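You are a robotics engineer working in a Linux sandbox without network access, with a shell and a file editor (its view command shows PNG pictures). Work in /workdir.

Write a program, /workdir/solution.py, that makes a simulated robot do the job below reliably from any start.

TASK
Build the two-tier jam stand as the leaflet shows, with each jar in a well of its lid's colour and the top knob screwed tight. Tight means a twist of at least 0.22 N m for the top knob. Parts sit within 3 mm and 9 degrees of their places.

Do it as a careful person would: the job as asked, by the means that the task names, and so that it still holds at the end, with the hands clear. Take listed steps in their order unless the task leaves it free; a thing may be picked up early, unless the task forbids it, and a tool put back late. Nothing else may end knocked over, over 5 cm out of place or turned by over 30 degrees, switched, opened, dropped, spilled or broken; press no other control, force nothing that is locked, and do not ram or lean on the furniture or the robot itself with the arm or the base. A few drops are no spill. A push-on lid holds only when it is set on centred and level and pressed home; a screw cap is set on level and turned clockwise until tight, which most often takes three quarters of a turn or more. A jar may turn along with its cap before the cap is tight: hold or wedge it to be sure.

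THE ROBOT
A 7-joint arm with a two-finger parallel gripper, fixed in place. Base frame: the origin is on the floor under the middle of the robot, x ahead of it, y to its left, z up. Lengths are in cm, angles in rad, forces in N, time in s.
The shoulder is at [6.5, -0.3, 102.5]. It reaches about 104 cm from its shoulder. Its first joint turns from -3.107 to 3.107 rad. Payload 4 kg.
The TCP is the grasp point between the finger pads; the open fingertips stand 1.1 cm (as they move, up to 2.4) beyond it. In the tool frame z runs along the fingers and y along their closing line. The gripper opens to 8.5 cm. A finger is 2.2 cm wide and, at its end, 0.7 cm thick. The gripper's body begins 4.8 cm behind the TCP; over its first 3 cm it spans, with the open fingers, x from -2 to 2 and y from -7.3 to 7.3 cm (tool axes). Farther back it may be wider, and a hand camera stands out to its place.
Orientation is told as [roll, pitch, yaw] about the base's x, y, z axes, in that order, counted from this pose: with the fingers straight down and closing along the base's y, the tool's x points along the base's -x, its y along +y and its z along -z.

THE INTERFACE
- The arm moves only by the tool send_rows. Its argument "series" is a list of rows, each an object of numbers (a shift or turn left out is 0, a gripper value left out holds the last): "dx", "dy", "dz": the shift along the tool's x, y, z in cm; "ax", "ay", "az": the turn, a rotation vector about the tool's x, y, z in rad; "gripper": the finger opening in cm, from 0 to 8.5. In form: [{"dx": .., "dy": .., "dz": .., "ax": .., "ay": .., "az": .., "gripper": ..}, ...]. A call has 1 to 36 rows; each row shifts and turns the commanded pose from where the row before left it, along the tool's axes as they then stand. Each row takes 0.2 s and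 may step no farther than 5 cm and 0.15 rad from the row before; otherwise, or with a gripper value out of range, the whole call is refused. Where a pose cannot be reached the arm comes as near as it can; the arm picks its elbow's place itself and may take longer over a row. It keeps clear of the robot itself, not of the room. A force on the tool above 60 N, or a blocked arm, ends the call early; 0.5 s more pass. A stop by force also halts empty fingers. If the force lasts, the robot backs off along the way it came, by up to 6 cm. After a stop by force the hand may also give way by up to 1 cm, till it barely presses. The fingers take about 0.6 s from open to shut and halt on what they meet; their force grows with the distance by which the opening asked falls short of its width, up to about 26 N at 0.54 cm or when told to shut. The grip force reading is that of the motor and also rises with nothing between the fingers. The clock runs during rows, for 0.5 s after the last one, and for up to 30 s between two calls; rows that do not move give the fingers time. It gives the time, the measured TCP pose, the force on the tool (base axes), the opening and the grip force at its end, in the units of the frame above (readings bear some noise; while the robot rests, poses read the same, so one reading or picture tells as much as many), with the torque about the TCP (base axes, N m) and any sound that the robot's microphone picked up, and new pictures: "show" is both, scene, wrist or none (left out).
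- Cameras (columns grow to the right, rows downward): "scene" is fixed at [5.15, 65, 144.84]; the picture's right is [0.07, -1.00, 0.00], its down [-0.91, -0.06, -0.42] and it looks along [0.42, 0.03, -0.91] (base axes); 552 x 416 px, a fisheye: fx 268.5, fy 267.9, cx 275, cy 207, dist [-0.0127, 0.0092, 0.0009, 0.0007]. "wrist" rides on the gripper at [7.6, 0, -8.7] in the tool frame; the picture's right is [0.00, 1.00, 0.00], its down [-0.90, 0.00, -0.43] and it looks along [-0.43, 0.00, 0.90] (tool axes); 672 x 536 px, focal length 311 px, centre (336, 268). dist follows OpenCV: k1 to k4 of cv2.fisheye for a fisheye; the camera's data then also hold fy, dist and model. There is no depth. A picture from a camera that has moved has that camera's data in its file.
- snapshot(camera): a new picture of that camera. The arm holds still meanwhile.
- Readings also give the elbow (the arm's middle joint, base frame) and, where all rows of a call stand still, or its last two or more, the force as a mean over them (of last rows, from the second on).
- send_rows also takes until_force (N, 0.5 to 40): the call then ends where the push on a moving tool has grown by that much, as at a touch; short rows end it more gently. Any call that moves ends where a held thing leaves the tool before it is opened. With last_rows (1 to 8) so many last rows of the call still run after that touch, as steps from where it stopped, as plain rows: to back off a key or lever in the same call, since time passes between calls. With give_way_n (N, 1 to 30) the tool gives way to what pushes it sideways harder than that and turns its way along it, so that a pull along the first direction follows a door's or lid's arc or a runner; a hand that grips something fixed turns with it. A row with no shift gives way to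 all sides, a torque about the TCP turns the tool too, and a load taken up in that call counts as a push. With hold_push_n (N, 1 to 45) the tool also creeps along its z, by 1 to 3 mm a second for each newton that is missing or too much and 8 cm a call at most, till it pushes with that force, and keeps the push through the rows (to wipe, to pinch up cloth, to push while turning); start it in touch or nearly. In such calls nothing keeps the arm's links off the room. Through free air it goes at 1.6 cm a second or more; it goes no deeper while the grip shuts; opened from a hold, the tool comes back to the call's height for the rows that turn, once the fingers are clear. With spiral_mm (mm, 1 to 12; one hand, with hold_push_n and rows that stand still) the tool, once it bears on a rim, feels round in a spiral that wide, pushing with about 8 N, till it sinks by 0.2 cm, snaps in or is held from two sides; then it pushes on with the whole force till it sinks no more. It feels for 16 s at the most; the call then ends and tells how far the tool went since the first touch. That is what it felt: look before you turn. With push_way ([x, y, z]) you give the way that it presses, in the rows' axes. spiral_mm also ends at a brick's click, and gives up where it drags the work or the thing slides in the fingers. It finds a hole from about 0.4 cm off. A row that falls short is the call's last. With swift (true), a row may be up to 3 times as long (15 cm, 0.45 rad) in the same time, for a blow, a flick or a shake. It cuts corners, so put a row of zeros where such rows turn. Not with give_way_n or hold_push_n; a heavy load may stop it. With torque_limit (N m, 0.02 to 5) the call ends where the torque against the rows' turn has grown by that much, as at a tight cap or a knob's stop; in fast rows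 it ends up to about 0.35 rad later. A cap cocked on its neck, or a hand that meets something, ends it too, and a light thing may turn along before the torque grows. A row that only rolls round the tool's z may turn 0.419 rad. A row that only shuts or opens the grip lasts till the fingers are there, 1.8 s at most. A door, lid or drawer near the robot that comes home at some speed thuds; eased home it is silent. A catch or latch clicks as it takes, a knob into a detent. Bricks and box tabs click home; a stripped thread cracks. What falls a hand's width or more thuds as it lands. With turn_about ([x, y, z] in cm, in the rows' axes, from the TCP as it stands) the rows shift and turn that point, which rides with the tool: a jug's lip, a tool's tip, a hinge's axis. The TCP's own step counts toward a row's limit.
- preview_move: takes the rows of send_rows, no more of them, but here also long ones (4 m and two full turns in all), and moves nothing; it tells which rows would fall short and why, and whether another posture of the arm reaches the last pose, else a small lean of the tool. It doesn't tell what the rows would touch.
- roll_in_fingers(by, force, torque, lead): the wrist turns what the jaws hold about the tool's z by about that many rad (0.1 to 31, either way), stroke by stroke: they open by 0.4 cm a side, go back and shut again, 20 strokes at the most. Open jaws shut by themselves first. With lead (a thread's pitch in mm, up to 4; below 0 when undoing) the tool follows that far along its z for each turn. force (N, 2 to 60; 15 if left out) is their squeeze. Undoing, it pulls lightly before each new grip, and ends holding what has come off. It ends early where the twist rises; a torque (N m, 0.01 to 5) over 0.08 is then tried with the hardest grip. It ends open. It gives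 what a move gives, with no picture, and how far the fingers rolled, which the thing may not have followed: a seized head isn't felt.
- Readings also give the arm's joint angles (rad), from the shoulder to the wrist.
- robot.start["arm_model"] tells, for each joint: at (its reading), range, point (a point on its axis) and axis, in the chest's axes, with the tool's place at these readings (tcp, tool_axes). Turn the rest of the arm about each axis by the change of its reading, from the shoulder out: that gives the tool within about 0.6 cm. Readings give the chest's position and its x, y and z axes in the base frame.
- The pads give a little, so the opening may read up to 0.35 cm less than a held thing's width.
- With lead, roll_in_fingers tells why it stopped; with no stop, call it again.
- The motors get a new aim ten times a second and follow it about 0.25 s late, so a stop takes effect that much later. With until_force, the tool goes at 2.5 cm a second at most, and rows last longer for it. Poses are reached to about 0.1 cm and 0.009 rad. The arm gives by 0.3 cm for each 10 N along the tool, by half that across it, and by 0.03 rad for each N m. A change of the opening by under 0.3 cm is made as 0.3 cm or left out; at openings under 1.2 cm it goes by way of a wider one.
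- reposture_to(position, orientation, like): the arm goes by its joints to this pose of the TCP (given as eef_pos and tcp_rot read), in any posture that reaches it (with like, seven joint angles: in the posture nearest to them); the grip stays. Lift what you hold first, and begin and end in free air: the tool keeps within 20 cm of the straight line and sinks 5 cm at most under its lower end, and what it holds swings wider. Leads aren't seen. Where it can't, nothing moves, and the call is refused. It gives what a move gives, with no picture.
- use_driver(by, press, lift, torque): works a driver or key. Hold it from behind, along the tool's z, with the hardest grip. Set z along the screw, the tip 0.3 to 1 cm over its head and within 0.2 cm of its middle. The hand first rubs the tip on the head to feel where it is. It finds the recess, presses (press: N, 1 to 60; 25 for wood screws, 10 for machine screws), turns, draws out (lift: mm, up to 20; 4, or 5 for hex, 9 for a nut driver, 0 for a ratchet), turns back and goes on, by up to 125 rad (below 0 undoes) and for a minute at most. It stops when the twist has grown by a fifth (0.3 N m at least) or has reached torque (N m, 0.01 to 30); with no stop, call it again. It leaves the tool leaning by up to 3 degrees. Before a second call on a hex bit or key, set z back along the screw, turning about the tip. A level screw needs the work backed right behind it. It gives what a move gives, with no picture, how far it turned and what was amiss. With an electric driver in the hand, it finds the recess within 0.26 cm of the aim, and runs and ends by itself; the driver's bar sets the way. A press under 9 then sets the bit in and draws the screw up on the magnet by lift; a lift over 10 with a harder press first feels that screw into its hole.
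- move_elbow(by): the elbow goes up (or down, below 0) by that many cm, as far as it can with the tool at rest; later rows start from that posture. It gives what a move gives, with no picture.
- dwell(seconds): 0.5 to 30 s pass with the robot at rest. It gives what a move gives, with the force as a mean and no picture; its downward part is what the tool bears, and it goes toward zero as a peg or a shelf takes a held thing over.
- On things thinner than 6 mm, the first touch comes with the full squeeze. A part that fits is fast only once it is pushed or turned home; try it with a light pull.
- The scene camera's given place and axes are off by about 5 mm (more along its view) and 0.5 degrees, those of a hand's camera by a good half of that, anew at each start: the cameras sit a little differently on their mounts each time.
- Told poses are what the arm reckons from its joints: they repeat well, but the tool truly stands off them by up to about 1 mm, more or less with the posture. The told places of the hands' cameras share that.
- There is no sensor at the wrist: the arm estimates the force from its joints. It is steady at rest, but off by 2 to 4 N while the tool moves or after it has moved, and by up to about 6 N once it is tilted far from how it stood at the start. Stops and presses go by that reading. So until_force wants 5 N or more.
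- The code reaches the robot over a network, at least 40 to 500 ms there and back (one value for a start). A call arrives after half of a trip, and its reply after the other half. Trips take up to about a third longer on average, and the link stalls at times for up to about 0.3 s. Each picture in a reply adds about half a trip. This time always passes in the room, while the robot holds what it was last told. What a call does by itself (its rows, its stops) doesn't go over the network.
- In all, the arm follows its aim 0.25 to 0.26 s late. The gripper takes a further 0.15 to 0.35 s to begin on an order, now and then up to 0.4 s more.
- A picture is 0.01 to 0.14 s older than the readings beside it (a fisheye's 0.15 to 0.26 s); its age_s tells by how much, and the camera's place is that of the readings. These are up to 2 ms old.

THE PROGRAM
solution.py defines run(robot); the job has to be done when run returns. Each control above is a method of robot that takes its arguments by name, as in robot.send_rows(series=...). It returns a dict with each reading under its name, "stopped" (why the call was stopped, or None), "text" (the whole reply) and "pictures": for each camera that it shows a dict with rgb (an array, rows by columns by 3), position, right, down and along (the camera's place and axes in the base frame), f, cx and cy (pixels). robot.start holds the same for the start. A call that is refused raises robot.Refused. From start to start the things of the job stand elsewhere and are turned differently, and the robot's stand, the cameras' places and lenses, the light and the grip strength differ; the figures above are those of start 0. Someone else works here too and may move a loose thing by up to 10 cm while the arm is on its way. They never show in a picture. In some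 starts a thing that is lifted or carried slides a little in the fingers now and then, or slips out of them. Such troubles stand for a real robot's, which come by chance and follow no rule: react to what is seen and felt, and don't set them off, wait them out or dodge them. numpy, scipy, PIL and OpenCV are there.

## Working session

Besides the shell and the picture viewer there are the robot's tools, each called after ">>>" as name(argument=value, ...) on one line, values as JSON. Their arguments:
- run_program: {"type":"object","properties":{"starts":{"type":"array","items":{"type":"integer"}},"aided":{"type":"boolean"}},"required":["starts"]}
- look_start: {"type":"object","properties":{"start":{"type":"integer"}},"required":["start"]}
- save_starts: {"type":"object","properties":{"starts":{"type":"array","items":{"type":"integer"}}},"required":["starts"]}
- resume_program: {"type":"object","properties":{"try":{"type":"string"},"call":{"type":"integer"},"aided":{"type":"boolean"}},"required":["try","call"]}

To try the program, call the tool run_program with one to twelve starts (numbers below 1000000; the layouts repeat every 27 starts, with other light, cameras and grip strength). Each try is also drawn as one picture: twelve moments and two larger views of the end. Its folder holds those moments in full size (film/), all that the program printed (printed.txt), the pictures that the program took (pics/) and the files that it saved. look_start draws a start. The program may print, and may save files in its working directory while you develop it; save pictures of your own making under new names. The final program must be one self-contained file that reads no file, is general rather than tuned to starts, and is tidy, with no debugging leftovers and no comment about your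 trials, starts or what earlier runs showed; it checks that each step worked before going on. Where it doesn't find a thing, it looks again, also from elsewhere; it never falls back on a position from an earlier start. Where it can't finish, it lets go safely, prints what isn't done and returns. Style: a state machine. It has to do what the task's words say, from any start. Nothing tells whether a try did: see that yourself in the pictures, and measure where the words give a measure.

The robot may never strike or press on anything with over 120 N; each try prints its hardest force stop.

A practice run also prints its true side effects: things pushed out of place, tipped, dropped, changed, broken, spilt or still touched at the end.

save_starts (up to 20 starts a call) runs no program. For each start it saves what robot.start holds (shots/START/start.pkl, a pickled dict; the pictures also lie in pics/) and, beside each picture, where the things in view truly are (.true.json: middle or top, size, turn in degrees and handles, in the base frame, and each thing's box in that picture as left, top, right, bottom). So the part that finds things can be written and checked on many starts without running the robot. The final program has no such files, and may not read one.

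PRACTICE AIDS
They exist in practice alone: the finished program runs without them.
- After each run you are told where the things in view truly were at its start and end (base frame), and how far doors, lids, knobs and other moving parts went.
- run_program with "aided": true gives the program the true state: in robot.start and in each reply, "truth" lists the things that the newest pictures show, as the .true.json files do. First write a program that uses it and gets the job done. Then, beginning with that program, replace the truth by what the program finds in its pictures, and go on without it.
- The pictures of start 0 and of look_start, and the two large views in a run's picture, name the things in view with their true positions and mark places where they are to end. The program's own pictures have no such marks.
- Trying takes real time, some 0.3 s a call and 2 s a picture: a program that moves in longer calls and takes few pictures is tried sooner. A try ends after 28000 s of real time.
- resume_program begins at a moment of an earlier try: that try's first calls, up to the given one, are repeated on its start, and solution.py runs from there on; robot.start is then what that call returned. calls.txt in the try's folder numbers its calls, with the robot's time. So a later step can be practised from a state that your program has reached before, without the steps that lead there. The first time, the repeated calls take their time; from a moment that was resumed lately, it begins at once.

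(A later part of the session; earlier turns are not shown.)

```bash
cd /workdir && cat src/e_planner.py
```

```text
# ---------------------------------------------------------------- the arm's kinematics

def chain(q):
    """For rows of joint angles: the joints' axes and points, the TCP and the tool's axes."""
    frame, point = np.tile(np.eye(3), (len(q), 1, 1)), np.tile(SHOULDER, (len(q), 1))
    axes, points = [], []
    for angle, axis, sign, length in zip(q.T, (2, 1, 2, 1, 2, 1, 2), (1, 1, -1, 1, -1, 1, -1),
                                         (0, 0, UPPER_ARM, 0, FOREARM, 0, WRIST_TO_TCP)):
        axes.append(sign * frame[..., axis])
        points.append(point)
        frame = frame @ spin(axis, sign * angle)
        point = point + length * frame[..., 2]
    return np.stack(axes, 1), np.stack(points, 1), point, frame * [-1, -1, 1]


def wrist_of(poses):
    """Where the wrist is, counted from the shoulder."""
    return poses[..., :3] - WRIST_TO_TCP * axes_at(poses)[..., 2] - SHOULDER


def corner_angle(side, other, opposite):
    """The angle between two sides of a triangle."""
    return np.arccos(np.clip((side ** 2 + other ** 2 - opposite ** 2) / (2 * side * other), -1, 1))


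def slack(poses):
    """How far the wrist is inside the range of reach and bend in which the arm works well."""
    wrist = wrist_of(poses)
    distance, outward = np.linalg.norm(wrist, axis=-1), apart(wrist, (0, 0))
    inner = np.minimum(distance - 27, np.minimum(outward, apart(wrist + SHOULDER, MAST)) - 14)
    droop = corner_angle(FOREARM, distance, UPPER_ARM) - np.arctan2(wrist[..., 2], outward)
    forearm = (spin(2, bearing((0, 0), wrist)) @ spin(1, droop))[..., 0]
    bend = np.arccos(np.clip((forearm * axes_at(poses)[..., 2]).sum(-1), -1, 1))
    return np.minimum(np.minimum(72.4 - distance, inner / 2), 20 * (1.98 - bend))


def posture(pose, swivel, flip):
    """Joint angles for a pose, with the elbow swung sideways by swivel and the wrist flipped or not."""
    wrist = wrist_of(pose)
    distance, toward = np.linalg.norm(wrist), unit(wrist)
    above = unit(UP - toward * toward[2])
    bend = corner_angle(UPPER_ARM, distance, FOREARM)
    upper = np.cos(bend) * toward + np.sin(bend) * rot(swivel * toward) @ above
    facing = bearing((0, 0), wrist)
    q1 = facing + wrap(bearing((0, 0), upper) - facing, np.pi)
    q2 = np.arctan2(upper @ way(q1), upper[2])
    frame = spin(2, q1) @ spin(1, q2)
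    fore = unit((wrist - UPPER_ARM * upper) @ frame)
    q3, q4 = -bearing((0, 0), fore), np.arccos(fore[2])
    rest = (frame @ spin(2, -q3) @ spin(1, q4)).T @ axes_at(pose)
    q5 = wrap(np.pi * flip - bearing((0, 0), rest[:, 2]))
    q6 = np.arccos(np.clip(rest[2, 2], -1, 1)) * (-1 if flip else 1)
    rest = (spin(2, -q5) @ spin(1, q6)).T @ rest
    return np.array([q1, q2, q3, q4, q5, q6, wrap(np.pi - bearing((0, 0), rest[:, 0]))])


def postures(pose):
    return np.array([posture(pose, swivel, flip) for swivel in (0, -0.35, 0.35, -0.7, 0.7) for flip in (0, 1)])


def span(a, b):
    """The length of a move, with turns counted at the hand's size."""
    change = np.asarray(b) - a
    return np.maximum(np.linalg.norm(change[..., :3], axis=-1), 25 * abs(change[..., 3:]).sum(-1))


def spaced(route, step):
    """Poses along a route, at most a step apart."""
    legs = [np.linspace(a, b, int(span(a, b) / step) + 2)[1:] for a, b in zip(route, route[1:]) if span(a, b) > 1e-6]
    return np.vstack([route[:1]] + legs)


def in_reach(pose):
    """This pose, drawn in or pushed out as far as the reach demands."""
    inward = np.append(-way(azimuth(pose)), [0, 0])
    options = pose + np.outer([0, *np.arange(1, 35), *-np.arange(1, 15)], inward)
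    return options[np.argmax(slack(options) > 1.5)]


def perch(pose):
    """A pose in reach that is above this one and above everything on the table."""
    return in_reach(np.maximum(pose, [-np.inf, -np.inf, HIGH, -np.inf, 0]))


# ---------------------------------------------------------------- room to move

SLIDE = 1.8  # room that is left under a load, in case it slides down in the fingers


def cylinder_gaps(points, solids):
    """The distance from each point to the nearest of these upright cylinders."""
    points = points[..., None, :]
    z = points[..., 2]
    return separation(apart(points, solids) - solids[:, 2], np.maximum(solids[:, 3] - z, z - solids[:, 4])).min(-1)


def route_options(start, end, inland=None):
    """Routes that rise, go to a point on the way, change their height, go on and sink; the best first.

    An empty hand keeps high. For a load, inland tells how far points are from the table's
    edge: it keeps low, and most so near the edge.
    """
    vias = np.vstack([np.linspace(start[:3], end[:3], 5)] + [end[:3] + r * circle(10) for r in (7, 14, 22)])
    rises = np.array([0, 1.5, 3, 4.5, 6, 8, 10, 13, 17, 22, 26])
    heights = [np.append(own + rises, other) for own, other in ((start[2], end[2]), (end[2], start[2]))]
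    heights = [np.unique(z[(z >= z[0]) & (z <= max(HIGH, start[2], end[2]))]) for z in heights]
    which, before, after = combinations(range(len(vias)), *heights).T
    which = which.astype(int)
    share = (apart(start, vias) + 0.01) / (apart(start, vias) + apart(vias, end) + 0.02)
    via = np.hstack([vias, start[3:] + np.outer(share, end[3:] - start[3:])])[which]
    routes = np.stack(np.broadcast_arrays(start, start, via, via, end, end), 1)
    routes[:, 1:3, 2], routes[:, 3:5, 2] = before[:, None], after[:, None]
    lengths, levels = span(routes[:, :-1], routes[:, 1:]), (routes[:, :-1, 2] + routes[:, 1:, 2]) / 2
    if inland:
        corners = np.stack(np.broadcast_arrays(start[:3], start[:3], vias, vias, end[:3], end[:3]), 1)
        safety = inland((corners[:, :-1] + corners[:, 1:]).reshape(-1, 3) / 2).reshape(-1, 5)[which]
        tolls = (levels - TABLE) * (0.15 + 0.6 * ramp(safety, 19, 2)) + 10 * ramp(safety, 5, -1)
    else:
        tolls = 0.05 * abs(HIGH - levels)
    routes = routes[np.argsort((lengths * (1 + tolls)).sum(1))]
    return routes[slack(routes).min(1) > min(0, slack(start), slack(end)) - 0.3]


class Space:
    """Obstacles, and the room that they leave to the hand, its load and the arm."""

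    def __init__(self, things, leaflet):
        self.leaflet = leaflet
        self.solids = np.vstack([[*SHOULDER[:2], 6.0, TABLE, 108.0], [*MAST, 4.5, TABLE, 170.0], solids_of(things)])
        beads = []
        for x, y, r, bottom, top in self.solids:
            if top - bottom > 5 * r:
                beads += [(x, y, z, r) for z in np.arange(top - 0.5 * r, bottom, -r)]
            else:
                rim = np.vstack([r * circle(int(7 * r) + 4), 0 * UP]) + (x, y, 0)
                beads += [(px, py, z, 0) for z in np.arange(top, bottom, -2.0) for px, py, _ in rim]
        self.beads = np.array(beads)

    def point_room(self, points, solids):
        room = cylinder_gaps(points, solids)
        return np.minimum(room, self.leaflet.distance(points)) if self.leaflet else room

    def hand_room(self, poses, opening):
        """The hand's distance from the obstacles at each pose, up to 3 cm."""
        shape, poses = poses.shape[:-1], poses.reshape(-1, 5)
        axes, boxes = axes_at(poses), hand_boxes(opening)
        corners = np.vstack([combinations(*ranges) for ranges in boxes])
        corners = poses[:, None, :3] + np.vstack([corners, corners * [1, -1, 1]]) @ axes.transpose(0, 2, 1)
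        near = (apart(poses[:, None], self.solids) - self.solids[:, 2]).min(0) < 18
        near[0] = True
        room = np.minimum(self.point_room(corners, self.solids[near]).min(1), 3.0)
        local = (self.beads[:, :3] - poses[:, None, :3]) @ axes
        local[..., 1] = abs(local[..., 1])
        reach = 3 + self.beads[:, 3:]
        inside = (local > boxes[..., 0].min(0) - reach) & (local < boxes[..., 1].max(0) + reach)
        pose, bead = np.nonzero(inside.all(-1))
        gaps = abs(local[pose, bead][:, None] - boxes.mean(2)) - np.diff(boxes)[..., 0] / 2
        np.minimum.at(room, pose, separation(*gaps.T).min(0) - self.beads[bead, 3])
        return room.reshape(shape)

    def load_room(self, poses, load, shape):
        """The distance from the obstacles of a load (in the tool frame) whose solids lie so about its middle."""
        middle = poses[..., :3] + axes_at(poses) @ load.middle
        room, z = np.full(middle.shape[:-1], 3.0), middle[..., 2:]
        sideways = apart(middle[..., None, :], self.solids) - self.solids[:, 2]
        for r, bottom, top in shape:
            upright = np.maximum(self.solids[:, 3] - z - top, z + bottom - self.solids[:, 4])
            room = np.minimum(room, separation(sideways - r, upright).min(-1))
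            if self.leaflet:
                room = np.minimum(room, self.leaflet.distance(middle + bottom * UP - r * self.leaflet.front))
        return room

    def strain(self, q, path):
        """For each start posture, how hard the arm finds it to follow a path: 0 is easy, above 5 too hard."""
        worst, links = np.zeros(len(q)), []
        for pose, turn in zip(path, axes_at(path)):
            axes, points, tcp, tool = chain(q)
            jacobian = np.concatenate([np.cross(axes, tcp[:, None] - points) / 100, axes], 2)
            error = np.hstack([(pose[:3] - tcp) / 100, np.cross(tool, turn, axisa=1, axisb=0).sum(1) / 2])
            normal = jacobian.transpose(0, 2, 1) @ jacobian + 1e-5 * np.eye(6)
            step = (jacobian @ np.linalg.solve(normal, error[..., None]))[..., 0]
            q = q + step
            worst = np.maximum(worst, 6 * ramp(abs(step).max(1), 0.07, 0.3) * bool(links))
            worst = np.maximum(worst, 6 * ramp((JOINT_LIMITS - abs(q)).min(1), 0.3, 0.02))
            links.append(np.linspace(points[:, 3], points[:, 5], 6, axis=1))
            links.append(np.linspace(points[:, 3], points[:, 1], 6, axis=1))
        links = np.concatenate(links, 1)
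        room = self.point_room(links, self.solids[1:]).min(1) - 4.6
        return np.maximum(worst, 6 * np.maximum(ramp(room, 3.5, 1.0), ramp(links[..., 2].min(1), 88, 82)))

    def route(self, start, end, opening, load=None, inland=None):
        """The best free route from one pose to another, or None."""
        ends = np.array([start, end])
        tests = [(lambda poses: self.hand_room(poses, opening))]
        if load:
            carried = load.out_of(start[:3], axes_at(start))
            shape = carried.solids()[:, 2:] - carried.middle[2] * np.array([0, 1, 1])
            if abs(end[4] - start[4]) > 0.3:
                shape = np.hypot(load.radius, load.height / 2) * np.array([[1, -1, 1]])
            shape[:, 1] -= SLIDE * (load.kind != FOOT)
            tests.insert(0, lambda poses: self.load_room(poses, load, shape))
        needs = [np.minimum(room(ends), 0) * [1, 0] + 0.8 * np.maximum(room(ends), 0) - 0.1 for room in tests]

        def is_free(leg):
            path = spaced(leg, 1.5)
            away = 0.2 * apart(path[:, None], ends)
            return slack(path).min() > min(0, *slack(ends)) - 0.3 and all(
                (room(path) >= np.minimum((need + away).min(1), 1.3)).all() for room, need in zip(tests, needs))

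        routes = route_options(start, end, load and (lambda points: inland(points) + load.radius))
        legs = np.stack([routes[:, :-1], routes[:, 1:]], 2)
        _, first, names = np.unique(legs.reshape(-1, 10).round(3), axis=0, return_index=True, return_inverse=True)
        legs, names = legs.reshape(-1, 2, 5)[first], names.reshape(len(routes), -1)
        free = np.full(len(legs), np.nan)
        for _ in range(400):
            left = np.flatnonzero((free[names] != 0).all(1))
            if not len(left):
                break
            untested = [name for name in names[left[0], [0, 4, 3, 1, 2]] if np.isnan(free[name])]
            if not untested:
                return routes[left[0]]
            free[untested[0]] = is_free(legs[untested[0]])
        return None

    def stance_cost(self, poses, opening, rise):
        """How awkward it is to come straight down on each of these poses; infinite where it cannot be done."""
        columns = raised(poses[:, None], np.linspace(0, rise, int(rise / 2.5) + 2))
        reach, cost = slack(columns).min(1), np.full(len(poses), np.inf)
        within = (reach > 0) & (abs(poses[:, 4] - np.mean(TURNING_TILTS)) < np.pi / 4 + 0.12)
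        if within.any():
            room = self.hand_room(columns[within], opening).min(1)
            cost[within] = np.where(room > 0.2, 4 * ramp(room, 1.4, 0.2) ** 2, np.inf)
        return cost + 2 * ramp(reach, 4, 0) ** 2 + 0.4 * wrap(poses[:, 3] - azimuth(poses)) ** 2


# ---------------------------------------------------------------- planning a transfer

# For each kind: its width between the pads, and the height on it of the fingers' lowest corner.
GRIP = {RED: (4.15, 1.4), ORANGE: (4.15, 1.4), PURPLE: (4.15, 1.4), FOOT: (1.0, 6.5),
        LARGE: (2.5, 1.1), SMALL: (2.5, 1.5), BLACK: (2.45, 0.35), BRASS: (2.45, 2.6), GREEN: (2.45, 1.5),
        WASHER: (3.2, 0.15), KNOB: (3.2, 1.3)}
TILTS = (-0.15, 0.0, 0.15, 0.3, 0.45, 0.6, 0.75, 0.93, 1.05)
TURNING_TILTS = (TILTS[-1] - np.pi / 2, TILTS[-1])  # between these, a fallen part gets a quarter turn
TAKING_PLAY, LEAVING_PLAY = 1.6, 0.9  # by how much the fingers are wider than the part

Plan = namedtuple("Plan", "grip joints")


class Job:
    """Bringing a part to a place, which is given on a part of the stand or, with no base, on the table.

    A part is held across its axis, unless it lies and is to be taken endwise.
    """

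    def __init__(self, thing, place, base=None, endwise=False):
        self.thing, self.place, self.base, self.endwise = thing, place, base, endwise
        self.kind = thing.kind
        self.width = thing.height if endwise else GRIP[self.kind][0]
        self.on_post = base is not None and base.kind == FOOT
        self.turning = abs(thing.lean - place.lean) > 0.7
        self.lift = 3.5 if self.turning or (thing.aloft and self.kind in TIERS) else 1.0
        self.hover = max(7.0, thing.height + 2.0) - GRIP[self.kind][1]  # from here above, the grip is approached

    def goal(self):
        return self.place.out_of(self.base.origin, self.base.axes) if self.base else self.place.copy()

    def rise(self):
        """From how far above its goal the part is lowered."""
        if self.on_post:
            return TABLE + SIZE[FOOT][1] + 0.8 - seat(self.kind)
        return max(self.lift, 1.7 * (self.kind != FOOT))

    def stopover(self, place):
        """The pose near a place at which the carrying ends, and from which load and goal are looked at."""
        above = raised(place, self.rise())
        if not self.on_post:
            return raised(above, SLIDE if self.base else 0.0)
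        turns = np.array([0, -0.5, 0.5, -1.0, 1.0])
        options = above - np.pad(way(place[3] + turns), ((0, 0), (0, 2))) * (1.45 * self.thing.radius + 2.4)
        return options[np.argmax(np.minimum(slack(options), 3) - abs(turns))]

    def leeway(self):
        """How far above its goal the part may come to a stop and still have arrived."""
< truncated lines 286-294 >
...t - GRIP[self.kind][1] + 1.5)

    def headings(self, thing):
        """Headings for the hand at the part in this pose; a square or lying one allows only a few."""
        if thing.radius > 5 and (thing is self.thing or self.on_post):
            headings = thing.yaw + np.arange(4) * np.pi / 2
        elif np.sin(thing.lean) > 0.2:
            headings = bearing((0, 0), thing.axes[:, 2]) + np.array([0, np.pi]) + self.endwise * np.pi / 2
        else:
            headings = azimuth(thing.origin) + np.linspace(-2.1, 2.1, 17)
        turns = wrap(headings - azimuth(thing.origin))
        return azimuth(thing.origin) + turns[abs(turns) < (2.6 if thing.lying else 2.2)]

    def tilts(self):
        """The hand's tilts that suit: the post has to pass the hand, and the knob is turned from above."""
        if self.kind == FOOT:
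            return TILTS[-2:]
        if self.kind == KNOB and self.on_post:
            return (0.0,)
        return TURNING_TILTS if self.turning else TILTS

    def grips(self, headings, tilts):
        """The hand's poses for holding the part at each of these headings and tilts."""
        thing, low = self.thing, GRIP[self.kind][1]
        anchor = thing.point((low + 1.8 * thing.lean * (self.kind in TIERS)) * UP)
        if not thing.upright:
            waist = thing.middle if self.endwise else thing.point((low + 1.3) * UP)
            anchor = at_height(waist, max(waist[2] - 1.15, TABLE + 0.15))
        heading, tilt = combinations(headings, tilts).T
        side = np.where(tilt < 0, PAD, -PAD)[:, None]
        corner = anchor + way(heading) * side * (1 - abs(tilt[:, None]) / 0.8)
        axes = attitude(heading, tilt)
        return np.column_stack([corner - axes[..., 0] * side - axes[..., 2] * fingertip(self.width), heading, tilt])


def between_pads(load):
    """A load (in the tool frame) as the pads set it: midway between them, and square to them."""
    axis, middle = load.axes[:, 2], load.middle
    square = unit(axis * ([0, 1, 0] if abs(axis[1]) > 0.7 else [1, 0, 1]))
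    return Thing(load.kind, middle * [1, 0, 1] - load.height / 2 * square, rot(np.cross(axis, square)) @ load.axes)


def placings(load, goal, headings):
    """The hand's poses that bring a load (in the tool frame) to a goal, at these headings."""
    k = 2 if abs(load.axes[1, 2]) < 0.7 else 0  # an axis of the load that swings with the tilt
    held, wanted = load.axes[:, k], goal.axes[:, k] @ attitude(headings, 0.0)
    tilt = wrap(np.arctan2(held[0], -held[2]) - np.arctan2(wanted[:, 0], -wanted[:, 2]))
    return np.column_stack([goal.origin - attitude(headings, tilt) @ load.origin, headings, tilt])


class Planner:
    """Chooses grips, places and routes for the world as it is now known."""

    def __init__(self, world, without=None, things=None):
        self.world = world
        self.space = Space([t for t in things or world.obstacles() if t is not without], world.leaflet)

    def route(self, start, end, opening, load=None):
        return self.space.route(start, end, opening, load, self.world.inland)

    def best_posture(self, path):
        """The posture in which to begin a path, and its cost."""
        joints = postures(path[0])
        strain = self.space.strain(joints, path)
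        cost = np.where(strain < 5, strain, 50) + 0.15 * abs(joints[:, [2, 4]]).sum(1)
        return joints[np.argmin(cost)], cost.min()

    def easy_route(self, start, end, opening, joints):
        """A short route for the empty hand that the arm can follow from this posture, or None."""
        route = self.route(start, end, opening) if span(start, end) < 45 else None
        return route if route is not None and self.space.strain(joints[None], spaced(route, 1.5))[0] < 4 else None

    def vantage(self, point, turn, distance, height, tilt):
        """A pose for looking at a point, as asked or else one that is easier to reach; None if there is none."""
        for steep, share in combinations((1, 0.5), (1, 0.6, 0.3, 0)):
            heading = azimuth(point) + share * turn
            pose = in_reach(np.array([*at_height(point - distance * way(heading), height), heading, steep * tilt]))
            if slack(pose) > 0 and self.space.hand_room(pose[None], OPEN)[0] > 1.5:
                route = self.route(perch(pose), pose, OPEN)
                if route is not None and self.best_posture(spaced(route, 1.5))[1] < 4:
                    return pose
        return self.vantage(point, turn, distance, height + 7, tilt) if height < HIGH else None

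    def stances(self, poses, opening, rise):
        """The possible ones of these poses with their costs; one that has failed before costs more."""
        cost = self.space.stance_cost(poses, opening, rise)
        cost += sum(3 * ramp(span(failed, poses), 10, 0) for failed in self.world.failed)
        return poses[cost < np.inf], cost[cost < np.inf]

    def grip_options(self, job):
        """The possible grips for a job, with their costs."""
        poses = job.grips(job.headings(job.thing), job.tilts())
        poses, cost = self.stances(poses, job.width + TAKING_PLAY, job.hover)
        return poses, cost + (poses[:, 4] - 0.3) ** 2

    def reaches(self, thing):
        """Whether the arm gets at a thing with ease."""
        job = Job(thing, thing)
        poses, costs = self.grip_options(job)
        for i in np.argsort(costs)[:4]:
            approach = self.route(perch(poses[i]), raised(poses[i], job.hover), OPEN)
            if approach is not None:
                path = spaced(np.vstack([approach, poses[i]]), 1.5)
                if costs[i] + self.best_posture(path)[1] < 4.2:
                    return True
        return False

    def place_options(self, job, load):
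        """The possible poses for setting a load down, with their costs."""
        goal = job.goal()
        return self.stances(placings(load, goal, job.headings(goal)), job.width + LEAVING_PLAY, job.retreat())

    def carry_path(self, job, load, start, place):
        """The route from start to the stopover for a place and the path of the whole delivery, or None."""
        end = job.stopover(place)
        route = self.route(start, end, job.width, load) if slack(end) > 0 else None
        ceiling = max(start[2], end[2]) + 0.5 if job.kind == FOOT else np.inf  # the foot is too heavy to lift high
        if route is None or route[:, 2].max() > ceiling:
            return None
        return route, spaced(np.vstack([route, raised(place, job.rise()), place]), 1.5)

    def transfer(self, job):
        """The best grip for a job and the posture in which to begin it, or None."""
        options, places = [], {}
        for grip, cost in zip(*self.grip_options(job)):
            load = job.thing.into(grip[:3], axes_at(grip))
            hold = (grip[4], *load.axes[:, 2].round(1))
            if hold not in places:
                places[hold] = self.place_options(job, load)
            poses, costs = places[hold]
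            costs = cost + costs + 0.3 * (grip[3] - azimuth(grip) - poses[:, 3] + azimuth(poses)) ** 2
            options += [(total, grip, place, load) for total, place in zip(costs, poses)]
        best, plan = np.inf, None
        for cost, grip, place, load in sorted(options, key=lambda option: option[0])[:30]:
            if cost + 0.7 > best:
                break
            approach = self.route(perch(grip), raised(grip, job.hover), OPEN)
            delivery = self.carry_path(job, load, raised(grip, job.lift), place)
            if approach is not None and delivery:
                joints, strain = self.best_posture(np.vstack([spaced(np.vstack([approach, grip]), 1.5), delivery[1]]))
                if strain < 50 and cost + strain < best:
                    best, plan = cost + strain, Plan(grip, joints)
        return plan

    def delivery(self, job, load, start, joints):
        """The best route for a held load from where it is to the stopover at its goal, or None."""
        poses, costs = self.place_options(job, load)
        costs = costs + 0.3 * (poses[:, 3] - azimuth(poses) - start[3] + azimuth(start)) ** 2
        best, chosen = np.inf, None
        for i in np.argsort(costs)[:12]:
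            if costs[i] + 0.5 > best:
                break
            found = self.carry_path(job, load, start, poses[i])
            total = costs[i] + 2 * self.space.strain(joints[None], found[1])[0] if found else np.inf
            if total < best:
                best, chosen = total, found[0]
        return chosen


# ---------------------------------------------------------------- choosing the next job

def all_goals(origin, axes):
    """Each part where it is to end, in the leaflet's order, for a foot with this pose."""
    goals = [Thing(FOOT, origin, axes)]
    for kind in STACK:
        part = Thing(kind, at_height(origin, seat(kind)), axes)
        goals += [part] + [Thing(jar, part.point(middle + PLATE * UP)) for middle, jar in wells(kind)]
    return goals


def open_places(world):
    """The places of the leaflet's first step that is not done, and the part on which they are given."""
    for kind in STACK:
        part = world.on_stand(kind)
        if not part:
            return [Thing(kind, (seat(kind) - TABLE) * UP)], world.stand[0]
        empty = [Thing(jar, middle + PLATE * UP) for middle, jar in wells(kind)
                 if all(apart(t.origin, part.point(middle)) > 1 for t in world.riders(part))]
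        if empty:
            return empty, part
    return [], None


def building_site(world):
    """Where to build: at the foot if the arm can work there, else at the handiest place near it."""
    foot, steps = world.stand[0], np.arange(-24, 24.1, 1.5)

    def suits(places, play):
        behind = world.leaflet.distance(places) if world.leaflet else np.inf
        return (abs(radius(places) - 54) < 8 + play) & (behind > 16.5 - play)

    places = foot.origin + combinations(steps, steps, [0])
    places = places[suits(places, 0) & (world.margin(places) > foot.radius)]
    if world.on_stand(LARGE) or suits(foot.origin, 3) or world.handled[foot] > 2 or not len(places):
        return foot.origin
    cost = apart(places, foot.origin)
    for thing in world.loose():
        cost += (2 + 3 * thing.radius) * hinders(thing, thing.origin, foot, places)
    return places[np.argmin(cost)]


def hinders(thing, spot, foot, site):
    """Whether a part at a spot is in the way of the foot going to its site, or of the large tier there."""
    path = np.linspace(foot.origin, site, 8, axis=-2)
    passed = apart(np.asarray(spot)[..., None, :], path).min(-1) < foot.radius + thing.radius + 1.5
    covered = apart(spot, site) < SIZE[LARGE][0] + thing.radius + 1.3
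    return (passed & (apart(site, foot.origin) > 0.5)) | (covered & (thing.kind not in (BLACK, LARGE)))


def later_planner(world, site, kind):
    """A planner that sees only the stand, as it will be when a part of this kind is needed."""
    goals = all_goals(site, world.stand[0].axes)
    last = max(i for i, goal in enumerate(goals) if goal.kind == kind)
    return Planner(world, things=goals[:last + (kind in JARS)])


def in_the_way(world, site):
    """The loose parts that the stand would cover or cut off, the nearest first."""
    near = sorted((t for t in world.loose() if apart(t.origin, site) < 40), key=lambda t: apart(t.origin, site))
    return (t for t in near if hinders(t, t.origin, world.stand[0], site)
            or not later_planner(world, site, t.kind).reaches(t))


def free_spots(world, thing, site):
    """Free and handy spots of the table for a part, the best first."""
    steps = np.arange(-90, 90, 2.0)
    spots = combinations(SHOULDER[0] + steps, steps, [TABLE])
    beside = apart(spots, site) - SIZE[LARGE][0] - thing.radius
    fit = (abs(radius(spots) - 55) < 20) & (beside > 3.5) & ~hinders(thing, spots, world.stand[0], site)
    spots, beside = spots[fit], beside[fit]
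    others = Space([t for t in world.obstacles() if t is not thing or thing.aloft], world.leaflet)
    room = others.point_room(spots + 0.5 * UP, others.solids) - thing.radius
    cost = 0.04 * apart(spots, thing.origin) + 4 * ramp(room, 6, 1.5) ** 2 + ((radius(spots) - 55) / 9) ** 2
    inside = world.margin(spots) - min(thing.radius, 7)
    cost += 1.5 * ramp(beside, 9, 3) + 2 * ramp(inside, 8, 0)
    cost[(room < 1.5) | (inside < 0) | (apart(spots, thing.origin) < 4 * thing.upright)] = np.inf
    later = later_planner(world, site, thing.kind)
    for _ in range(12):
        spot = spots[np.argmin(cost)]
        if cost.min() < np.inf and later.reaches(resting(thing.kind, spot, 0.0, thing.yaw)):
            yield spot
        cost[apart(spots, spot) < 5] = np.inf


def asides(world, thing, site):
    """Jobs that stand a part on a free spot or else lay a fallen one there so that it can be stood up."""
    if world.handled[thing] > 4:
        return
    spots, planner = [], Planner(world, thing)
    for spot in islice(free_spots(world, thing, site), 4):
        spots.append(spot)
        yield Job(thing, resting(thing.kind, spot))
    for spot in spots * (not thing.upright):
        for turn in (2.3, -2.3, 1.5, -1.5):
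            laid = resting(thing.kind, spot, np.pi / 2, azimuth(spot) + turn)
            if planner.transfer(Job(laid, resting(thing.kind, spot))):
                yield from (Job(thing, laid, endwise=endwise) for endwise in sorted({False, thing.lying}))


def refuges(world, source):
    """Places for a held part that cannot go to its goal: where it was taken, and then free spots."""
    yield source
    for spot in free_spots(world, source, world.stand[0].origin):
        yield Thing(source.kind, source.origin + spot - at_height(source.middle, source.level), source.axes)


def possible_jobs(world):
    """The jobs that would bring the work on, the most fitting first."""
    foot, site = world.stand[0], building_site(world)
    for thing in world.loose():
        if thing.aloft or not thing.upright:
            yield from asides(world, thing, site)
    if not world.on_stand(LARGE):
        for thing in in_the_way(world, site):
            yield from asides(world, thing, site)
    if apart(site, foot.origin) > 0.5:
        yield Job(foot, Thing(FOOT, site))
    places, base = open_places(world)
    jobs = [Job(thing, place, base) for place in places for thing in world.loose(place.kind)]
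    jobs.sort(key=lambda job: 0.1 * apart(job.thing.origin, site) - radius(job.goal().origin))
    yield from [job for job in jobs if job.thing.upright][:8]
    for thing in dict.fromkeys(job.thing for job in jobs if job.thing.score > 0.45):
        for near in sorted(world.loose(), key=lambda t: apart(t.origin, thing.origin) - t.radius)[:3]:
            yield from asides(world, near, site)


def next_job(world):
    """The first possible job for which there is a plan, and that plan."""
    for job in possible_jobs(world):
        plan = Planner(world, job.thing).transfer(job)
        if plan:
            return job, plan
    return None, None
```

```bash
cd /workdir && sed -n 283,298p src/e_planner.py; cat src/g_task.py
```

```text
    def leeway(self):
        """How far above its goal the part may come to a stop and still have arrived."""
        if self.kind == FOOT:  # its weight makes it sink in the fingers
            return 4.0
        if not self.base or self.kind == KNOB:
            return 1.25
        return 0.6 if self.on_post else 0.25

    def retreat(self):
        """How far the hand goes straight up after letting go."""
        return max(self.rise(), self.thing.height - GRIP[self.kind][1] + 1.5)

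    def headings(self, thing):
        """Headings for the hand at the part in this pose; a square or lying one allows only a few."""
        if thing.radius > 5 and (thing is self.thing or self.on_post):


# ---------------------------------------------------------------- the state machine

State = Enum("State", "SURVEY SEARCH STUDY FIND_STAND CHOOSE APPROACH GRASP CARRY TURN_BACK ALIGN LOWER "
                      "RELEASE CHECK THREAD TIGHTEN INSPECT RECOVER GIVE_UP DONE")

# How often a state may come up while the stand does not grow; the others may 40 times.
PATIENCE = {State.SURVEY: 3, State.SEARCH: 6, State.STUDY: 8, State.FIND_STAND: 6,
            State.INSPECT: 5, State.RECOVER: 10}

WIDEST_AZIMUTH = 1.75
SURVEY_RINGS = ((50.0, 108.0, 0.6), (31.0, 108.0, 0.3))  # distance, height, tilt
NUDGES = np.array([(0, 0, 0), (0, 0, 0), (0, 0, 0.07), (0, 0, -0.07), (0.15, 0, 0), (-0.15, 0, 0), (0, 0.15, 0),
                   (0, -0.15, 0), (0, 0, 0.15), (0, 0, -0.15)])  # shifts and turns to try until a part goes in
TIGHT, PITCH = 0.4, 1.25  # the knob's twist in N m, and its thread's pitch in mm
SWEEP = 4.0  # the angle by which the wrist turns the knob at a time


class Builder:
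    """Each state is a method that does one step, checks it and names the state that follows."""

    def __init__(self, robot):
        self.robot, self.arm, self.world = robot, Arm(robot), World()
        self.visits = Counter()
        self.views = []  # the pictures on which the camera is calibrated
        self.job = self.plan = None
        self.load = None  # the held part, in the tool frame
        self.source = None  # how it stood when it was taken
        self.heading = 0.0  # the hand's heading for setting it down
        self.misses = 0  # failed attempts to set it down
        self.retreats = 0  # how many goals were given up for it
        self.alarms = 0  # how often the stand seemed to be gone during this step
        self.twists = 0  # how often the seated knob has stood the full twist
        self.sought = Counter()  # what the last search did not find
        self.studied, self.inspected = False, True

    def work(self):
        state, built = State.SURVEY, 0
        while state is not State.DONE:
            if len(self.world.stand) > built and state is State.CHOOSE:
                self.visits, built = Counter(), len(self.world.stand)
            self.visits[state] += 1
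            if self.visits[state] > PATIENCE.get(state, 40):
                state = State.GIVE_UP
            try:
                state = getattr(self, state.name.lower())()
            except (Halted, self.robot.Refused, ArithmeticError, LookupError, ValueError, cv2.error) as trouble:
                print(f"{state.name}: {trouble}")
                state = State.DONE if state is State.GIVE_UP else State.RECOVER

    # ------------------------------------------------------------ moves and looks

    def route_to(self, pose):
        return Planner(self.world).route(self.arm.pose, pose, self.arm.width, self.load)

    def go(self, pose):
        """Goes to a pose by a free route."""
        route = self.route_to(pose)
        if route is None:
            raise Halted("there is no free route")
        self.arm.follow(route, 2.5 if self.load else 3.3)

    def rise(self):
        """Goes up until the hand is above everything."""
        start, end = self.arm.pose, perch(self.arm.pose)
        if start[2] < HIGH - 0.5 or slack(start) < 0:
            route = self.route_to(end)
            self.arm.follow([at_pose(start, end[2]), end] if route is None else route)

    def swing(self, pose, joints=None):
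        """Goes to a pose above everything, in this posture or the best one."""
        self.rise()
        self.arm.reposture(pose, Planner(self.world).best_posture(pose[None])[0] if joints is None else joints)

    def picture(self):
        view = View(self.arm.picture(), self.world.mount)
        if self.load:
            self.world.held.take_pose(self.load.out_of(view.tcp, view.tool))
        view.blockers = self.world.blockers()
        return view

    def look(self):
        view = self.picture()
        self.world.see(view)
        return view

    def peer(self, point, turn, distance, height, tilt):
        """Looks at a point from some distance before it, heading off the outward direction by turn."""
        arm, planner = self.arm, Planner(self.world)
        pose = planner.vantage(point, turn, distance, height, tilt)
        if pose is not None:
            route = planner.easy_route(arm.pose, pose, arm.width, arm.joints)
            if route is None:
                self.swing(perch(pose))
                self.go(pose)
            else:
                arm.follow(route)
        return self.look()

    def holding(self):
        return abs(self.arm.width - self.job.width) < 0.45

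    def stand_is_gone(self, view):
        """Whether a picture lacks the stand; a doubt that keeps coming to nothing is set aside."""
        if self.world.stand_is_there(view) is not False or self.alarms > 2:
            return False
        self.world.find_stand(view)
        self.alarms, self.studied = self.alarms + 1, False
        return True

    # ------------------------------------------------------------ finding things

    def survey(self):
        """Sweeps the table both ways from where the hand is, until no parts lie ahead."""
        world, arm = self.world, self.arm
        begin = float(np.clip(azimuth(arm.point), -1.3, 1.3))
        arm.follow([at_pose(arm.pose, 111.0)])
        for direction in (1, -1):
            for step, angle in enumerate(direction * np.arange(direction * begin, WIDEST_AZIMUTH, 0.27)):
                self.swing(ring_pose(angle, *SURVEY_RINGS[(step + (direction < 0)) % 2]))
                self.views.append(self.picture())
                world.mount.learn_cast(self.views)
                world.add(detect(self.views[-1], SIZE))
                ahead = [t for t in world.loose() if t.score > 0.5 and direction * (azimuth(t.origin) - angle) > -0.1]
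                if step and not ahead and self.visits[State.SURVEY] == 1:
                    break
        if len(world.loose()) < 8:
            return State.SURVEY
        world.calibrate(self.views)
        world.map_table(self.views)
        return State.CHOOSE

    def search(self):
        """Looks for missing parts, first below the hand and then all over the table, each time from new sides."""
        world, count = self.world, self.visits[State.SEARCH]
        spot, spots = at_height(self.arm.point, TABLE), world.lookouts(count)
        height = 88.0 if count > 1 and world.stand else 100.0
        while True:
            known, missing = world.loose(), world.missing()
            view = self.peer(spot, 0.5 * (-1) ** (count + len(spots)), 6, height, 0.6)
            if world.stand and self.stand_is_gone(view):
                return State.FIND_STAND
            if world.stand:
                world.see_on_parts(view, missing | world.missing())
            for thing in [thing for thing in world.loose() if thing not in known]:
                views = [self.peer(thing.middle, turn, 14, thing.level + 13, 0.75) for turn in (-0.9, 0.9)]
                world.examine(thing.middle, views)
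            if not spots or not world.missing():
                break
            spot = spots.pop(int(np.argmin(apart(spots, spot))))
        self.sought = world.missing()
        return State.CHOOSE

    def study(self):
        """Looks at the post from three sides, to learn its place and turn and to calibrate the camera."""
        world = self.world
        foot, views = world.stand[0], []
        for turn, height, tilt in ((-0.7, 97.0, 0.93), (0.0, 102.0, 0.6), (0.7, 97.0, 0.93)):
            views.append(self.peer(foot.origin, turn, 8, height, tilt))
            if self.stand_is_gone(views[-1]):
                return State.FIND_STAND
        before = foot.copy()
        if self.views:
            world.calibrate(self.views + views, [(foot, views)])
        if not world.on_stand(LARGE):
            shift_to_match(views, foot, combinations(np.linspace(-1, 1, 15), np.linspace(-1, 1, 15), [0]))
        adjust([(foot, views)], reaches=(5, 3, 2, 1.5))
        if not world.on_stand(LARGE):
            turn_to_post(views[::2], foot)
            corner = wrap(foot.yaw + np.pi / 4 - azimuth(foot.origin), np.pi / 2)
            corner_on = self.peer(foot.origin, corner - np.copysign(np.pi / 2, corner), 6, 96.5, 0.93)
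            turn_to_post(views[::2] + [corner_on], foot)
        shift_along(world.stand[1:], before, foot)
        self.views, self.studied = [], True
        return State.CHOOSE

    def find_stand(self):
        """Looks for the stand from high up, after someone has moved it."""
        world, count = self.world, self.visits[State.FIND_STAND]
        self.rise()
        view = self.peer(world.stand[0].origin, 0.25 * (count // 2) * (-1) ** count, 14, 108.0, 0.6)
        return State.CHOOSE if world.stand_is_there(view) or world.find_stand(view) else State.FIND_STAND

    # ------------------------------------------------------------ one transfer

    def choose(self):
        """Decides what is to be done next."""
        world = self.world
        world.stand = world.stand or world.loose(FOOT)
        if not world.stand or world.missing() - self.sought:
            return State.SEARCH
        if not self.studied:
            return State.STUDY
        places, _ = open_places(world)
        if not places and self.twists < 2:
            return State.TIGHTEN
        if not self.inspected and (not places or places[0].kind not in JARS):
            return State.INSPECT
        if not places and not world.jars_are_seen():
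            return State.GIVE_UP
        if not places:
            self.rise()
            print("The stand is built, with each jar in its well and the knob tight.")
            return State.DONE
        self.job, self.plan = next_job(world)
        if self.job:
            return State.APPROACH
        for thing in world.loose():  # the parts that are due may not be where they seem to be
            if thing.kind in {place.kind for place in places}:
                world.forget(thing)
        return State.SEARCH

    def approach(self):
        """Goes to above the part, looking again on the way, since it may have been moved."""
        world, job, grip = self.world, self.job, self.plan.grip
        thing, planned = job.thing, job.thing.copy()
        self.swing(perch(grip), self.plan.joints)
        self.arm.grip(OPEN)
        for stage in range(4):
            view = self.look()
            if self.stand_is_gone(view):
                return State.FIND_STAND
            before = thing.copy()
            if thing.kind != FOOT and view.coverage(thing) > 0.4 and rate(view, thing, 0.9) < 0.3:
                thing.take_pose(before)
                thing.score = 0.0 if stage else thing.score
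            turns = job.headings(thing) - grip[3]
            moved = apart(thing.middle, planned.middle) > 1.5 or thing.axes[:, 2] @ planned.axes[:, 2] < 0.9
            if moved or min(abs(turns)) > 0.3 or thing not in world.loose() + world.stand:
                return State.CHOOSE
            target = job.grips([grip[3] + min(turns, key=abs)], grip[4:])[0]
            if stage and apart(target, self.arm.pose) < 0.6:
                self.plan = Plan(target, self.plan.joints)
                return State.GRASP
            self.go(raised(target, job.hover))
        return State.RECOVER

    def grasp(self):
        """Takes the part and raises it a little, if the fingers shut at its width."""
        world, arm, job, grip = self.world, self.arm, self.job, self.plan.grip
        thing, hover = job.thing, raised(grip, job.hover)
        arm.grip(job.width + TAKING_PLAY)
        arm.follow([hover])
        if not arm.feel_down(grip, force=10):
            arm.grip(0)
        if not self.holding():
            world.failed.append(grip)
            arm.grip(job.width + TAKING_PLAY)
            arm.follow([hover])
            return State.CHOOSE
        self.source, self.misses, self.retreats = thing.copy(), 0, 0
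        self.load = between_pads(thing.into(*tool_pose(arm.reply)))
        world.take(thing)
        arm.follow([raised(grip, job.lift)], 1.0)
        return State.CARRY

    def carry(self):
        """Takes the load to its goal, unless that has proved too hard."""
        arm = self.arm
        route = Planner(self.world).delivery(self.job, self.load, arm.pose, arm.joints)
        if route is None or self.misses > 3:
            return State.TURN_BACK
        self.heading = route[-1, 3]
        arm.follow(route, 2.5)
        return State.LOWER if self.job.kind == FOOT else State.ALIGN

    def turn_back(self):
        """Gives the load a new goal on the table; the foot is set down where it is."""
        world, job = self.world, self.job
        untried = islice(refuges(world, self.source), self.retreats, None)
        place = self.below() if job.kind == FOOT else next(untried, None)
        if place is None:
            return State.GIVE_UP
        world.failed.append(self.plan.grip)
        self.job, self.heading = Job(job.thing, place, endwise=job.endwise), self.arm.pose[3]
        self.misses, self.retreats, self.studied = 0, self.retreats + 1, False
        return State.LOWER if job.kind == FOOT else State.CARRY

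    def below(self):
        """The load as it would stand on the table right under the hand."""
        held = self.load.out_of(self.arm.point, self.arm.axes)
        return Thing(held.kind, at_height(held.origin, TABLE))

    def placing(self, nudge=(0, 0, 0)):
        """The hand's pose that brings the load to its goal, shifted and turned by a nudge."""
        job, heading = self.job, self.heading
        goal = job.goal()
        if job.on_post and job.kind in TIERS:
            held = self.load.out_of(np.zeros(3), attitude(heading, self.arm.pose[4]))
            heading += wrap(goal.yaw - held.yaw, np.pi / 2)
        elif job.base and not job.on_post:  # a tier tips under the jar that is set on it
            goal.origin[2] = job.base.origin[2] + PLATE - TIER_PLAY * apart(goal.origin, job.base.origin)
        goal.origin[:2] += nudge[:2]
        return placings(self.load, goal, np.array([heading + nudge[2]]))[0]

    def align(self):
        """Looks at the load and its goal in one picture, and brings the one above the other."""
        world, arm, job = self.world, self.arm, self.job
        for _ in range(3):
            view = self.picture()
            if not self.holding():
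                return State.RECOVER
            world.refit_load(view)
            self.load = world.held.into(view.tcp, view.tool)
            if job.base and self.stand_is_gone(view):
                return State.TURN_BACK
            if job.on_post:
                world.refit_post(view)
            elif job.base:
                world.refit_tier(view, job.base)
            above = raised(self.placing(), job.rise())
            far = span(arm.pose, above) > 0.6
            level = max(above[2], arm.pose[2])
            arm.follow([at_pose(arm.pose, level), at_pose(above, level), above], 1.5)
            if not far or job.on_post or not job.base:
                break
        return State.LOWER

    def lower(self):
        """Feels the load down to its goal; with a tier or after a miss, it also tries small shifts and turns."""
        job, arm = self.job, self.arm
        nudges = list(NUDGES[:None if self.misses or job.kind in TIERS else 2])
        while nudges:
            nudge, start = nudges.pop(0), arm.pose[2]
            place = self.placing(nudge)
            tip, shoulder = place[2] + TABLE - job.goal().origin[2] + np.array([SIZE[FOOT][1], POST_TOP])
            arm.follow([at_pose(place, start)], 1.0)
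            arm.feel_down(raised(place, 0.03), (tip, shoulder) * job.on_post)
            if not self.holding():
                return State.RECOVER
            if arm.pose[2] - place[2] < job.leeway():
                return State.THREAD if job.kind == KNOB and job.on_post else State.RELEASE
            if job.on_post and arm.pose[2] + 1.5 < min(shoulder, start):  # wider nudges would drag the foot along
                nudges = list(nudge + 0.3 * NUDGES)
            arm.follow([raised(arm.pose, 0.6)], 1.0)
        return self.missed()

    def missed(self):
        """Takes the load back up for another attempt."""
        arm = self.arm
        self.misses += 2 if self.job.kind in TIERS else 1
        arm.follow([at_pose(arm.pose, max(arm.pose[2], self.placing()[2] + self.job.rise()))], 1.5)
        return State.CARRY

    def settle(self):
        """Counts the load as standing at its goal."""
        world, job = self.world, self.job
        thing, goal = job.thing, job.goal()
        if thing.radius > 5:
            goal.axes = spin(2, self.load.out_of(*tool_pose(self.arm.reply)).yaw)
        thing.take_pose(goal)
        self.load, self.alarms = None, 0
        if thing.kind == FOOT:
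            world.held, world.stand, self.studied = None, [thing] + world.stand, False
            shift_along(world.stand[1:], self.source, thing)
        else:
            world.put(thing, job.base is not None)
        self.inspected &= not (job.base and thing.kind in JARS + (KNOB,))

    def release(self):
        arm, job = self.arm, self.job
        self.settle()
        arm.grip(job.width + LEAVING_PLAY)
        arm.follow([raised(arm.pose, job.retreat())], 2.0)
        return State.CHECK

    def check(self):
        """Makes sure that the part is on the stand, if need be by looking from other sides."""
        world, thing = self.world, self.job.thing
        view = self.look()
        if not self.job.base or world.confirms(view, thing):
            return State.CHOOSE
        for turn in (-1.2, 1.2):
            if world.confirms(self.peer(thing.origin, turn, 12, thing.origin[2] + 12, 0.93), thing):
                return State.CHOOSE
        world.forget(thing)
        return State.CHOOSE

    # ------------------------------------------------------------ finishing and mishaps

    def thread(self):
        """Turns the knob onto its thread, and lets go only if it then stands a light pull."""
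        arm = self.arm
        knob = self.load.out_of(arm.point, arm.axes)
        arm.send(raised(placings(self.load, knob, arm.pose[3] - np.linspace(0, 0.9, 9)), -0.1), torque_limit=TIGHT)
        down = arm.pose
        arm.send(raised(down, np.linspace(0.1, 0.8, 8)), until_force=7)
        if self.holding() and arm.pose[2] > down[2] + 0.45:
            return self.missed()
        self.settle()
        return State.TIGHTEN

    def twist(self, angle):
        """Turns the knob, and tells whether it stopped at the full twist."""
        reply = self.robot.roll_in_fingers(by=angle, lead=PITCH * np.sign(angle), torque=TIGHT, force=25)
        self.arm.read(reply, True)
        return "twist" in (reply["stopped"] or "")

    def tighten(self):
        """Screws the knob down by one sweep; it is tight once it sits on the washer and stands the twist."""
        world, arm = self.world, self.arm
        knob = world.on_stand(KNOB)
        self.job = Job(knob, knob, world.stand[0])
        pose = self.job.grips([azimuth(knob.origin) + SWEEP / 2], [0.0])[0]
        arm.grip(self.job.width + TAKING_PLAY + 0.2)
        if np.linalg.norm(arm.point - pose[:3]) > 1.0:
            self.swing(perch(pose))
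            if self.stand_is_gone(self.picture()):
                return State.FIND_STAND
            self.go(raised(pose, 2.5))
            if world.refit_knob(self.picture(), knob) < 0.3:
                return State.CHECK
        arm.follow([pose])
        resists = self.twist(SWEEP)
        seen = world.refit_knob(self.picture(), knob) > 0.3
        seated = seen and knob.origin[2] < seat(KNOB) + 0.5
        self.twists = self.twists + 1 if resists and seated else 0
        if not seen:
            arm.follow([raised(arm.pose, 3.5)], 2.0)
        elif resists and not seated:
            self.twist(-1.0)
        return State.CHOOSE

    def inspect(self):
        """Looks at the stand from three sides, to see that every jar is down in its well."""
        world = self.world
        foot, views = world.stand[0], []
        top = max(thing.origin[2] + thing.height for thing in world.stand[1:])
        for turn, distance, height, tilt in ((-1.3, 15, 5, 0.93), (0.0, 9, 12, 0.6), (1.3, 15, 5, 0.93)):
            views.append(self.peer(foot.origin, turn, distance, top + height, tilt))
            if self.stand_is_gone(views[-1]):
                return State.FIND_STAND
        world.check_jars(views)
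        self.inspected = True
        return State.CHOOSE

    def recover(self):
        """Goes on after a move that went wrong, with the load or without it."""
        world, arm, job = self.world, self.arm, self.job
        if world.area is None:
            return State.SURVEY
        if not self.load:
            world.failed += [self.plan.grip] if self.plan else []
            self.rise()
            return State.CHOOSE
        arm.grip(0)
        if self.holding():
            self.misses += 2
            world.failed.append(self.placing())
            arm.follow([raised(arm.pose, 0.0 if job.kind == FOOT else 1.5)], 1.0)
            return State.CARRY
        print(f"The {job.kind} has slipped out of the fingers.")
        if job.kind == FOOT:
            self.job = Job(job.thing, self.below())
        if apart(self.below().origin, self.job.goal().origin) < 0.6:
            return State.RELEASE
        self.load = world.held = None
        self.sought = Counter()
        self.rise()
        arm.grip(OPEN)
        return State.SEARCH

    def give_up(self):
        """Tells what is not done, sets a load down and takes the hand clear."""
        world, arm = self.world, self.arm
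        left = [f"{count} x {kind}" for kind, count in (Counter(COUNT) - Counter(t.kind for t in world.stand)).items()]
        faults = {"not on the stand: " + ", ".join(left): left,
                  "the knob is not tight": self.twists < 2,
                  "not all jars were seen in their wells": not (self.inspected and world.jars_are_seen())}
        print("Not done:", "; ".join(fault for fault, holds in faults.items() if holds))
        if self.load:
            for place in refuges(world, self.source) if self.job.kind != FOOT else ():
                job = Job(self.job.thing, place, endwise=self.job.endwise)
                route = Planner(world).delivery(job, self.load, arm.pose, arm.joints)
                if route is not None:
                    arm.follow(route, 2.5)
                    break
            arm.feel_down(at_pose(arm.pose, TABLE + 2))
            arm.grip(self.job.width + LEAVING_PLAY)
            self.load = world.held = None
        self.rise()
        return State.DONE


def run(robot):
    Builder(robot).work()
```

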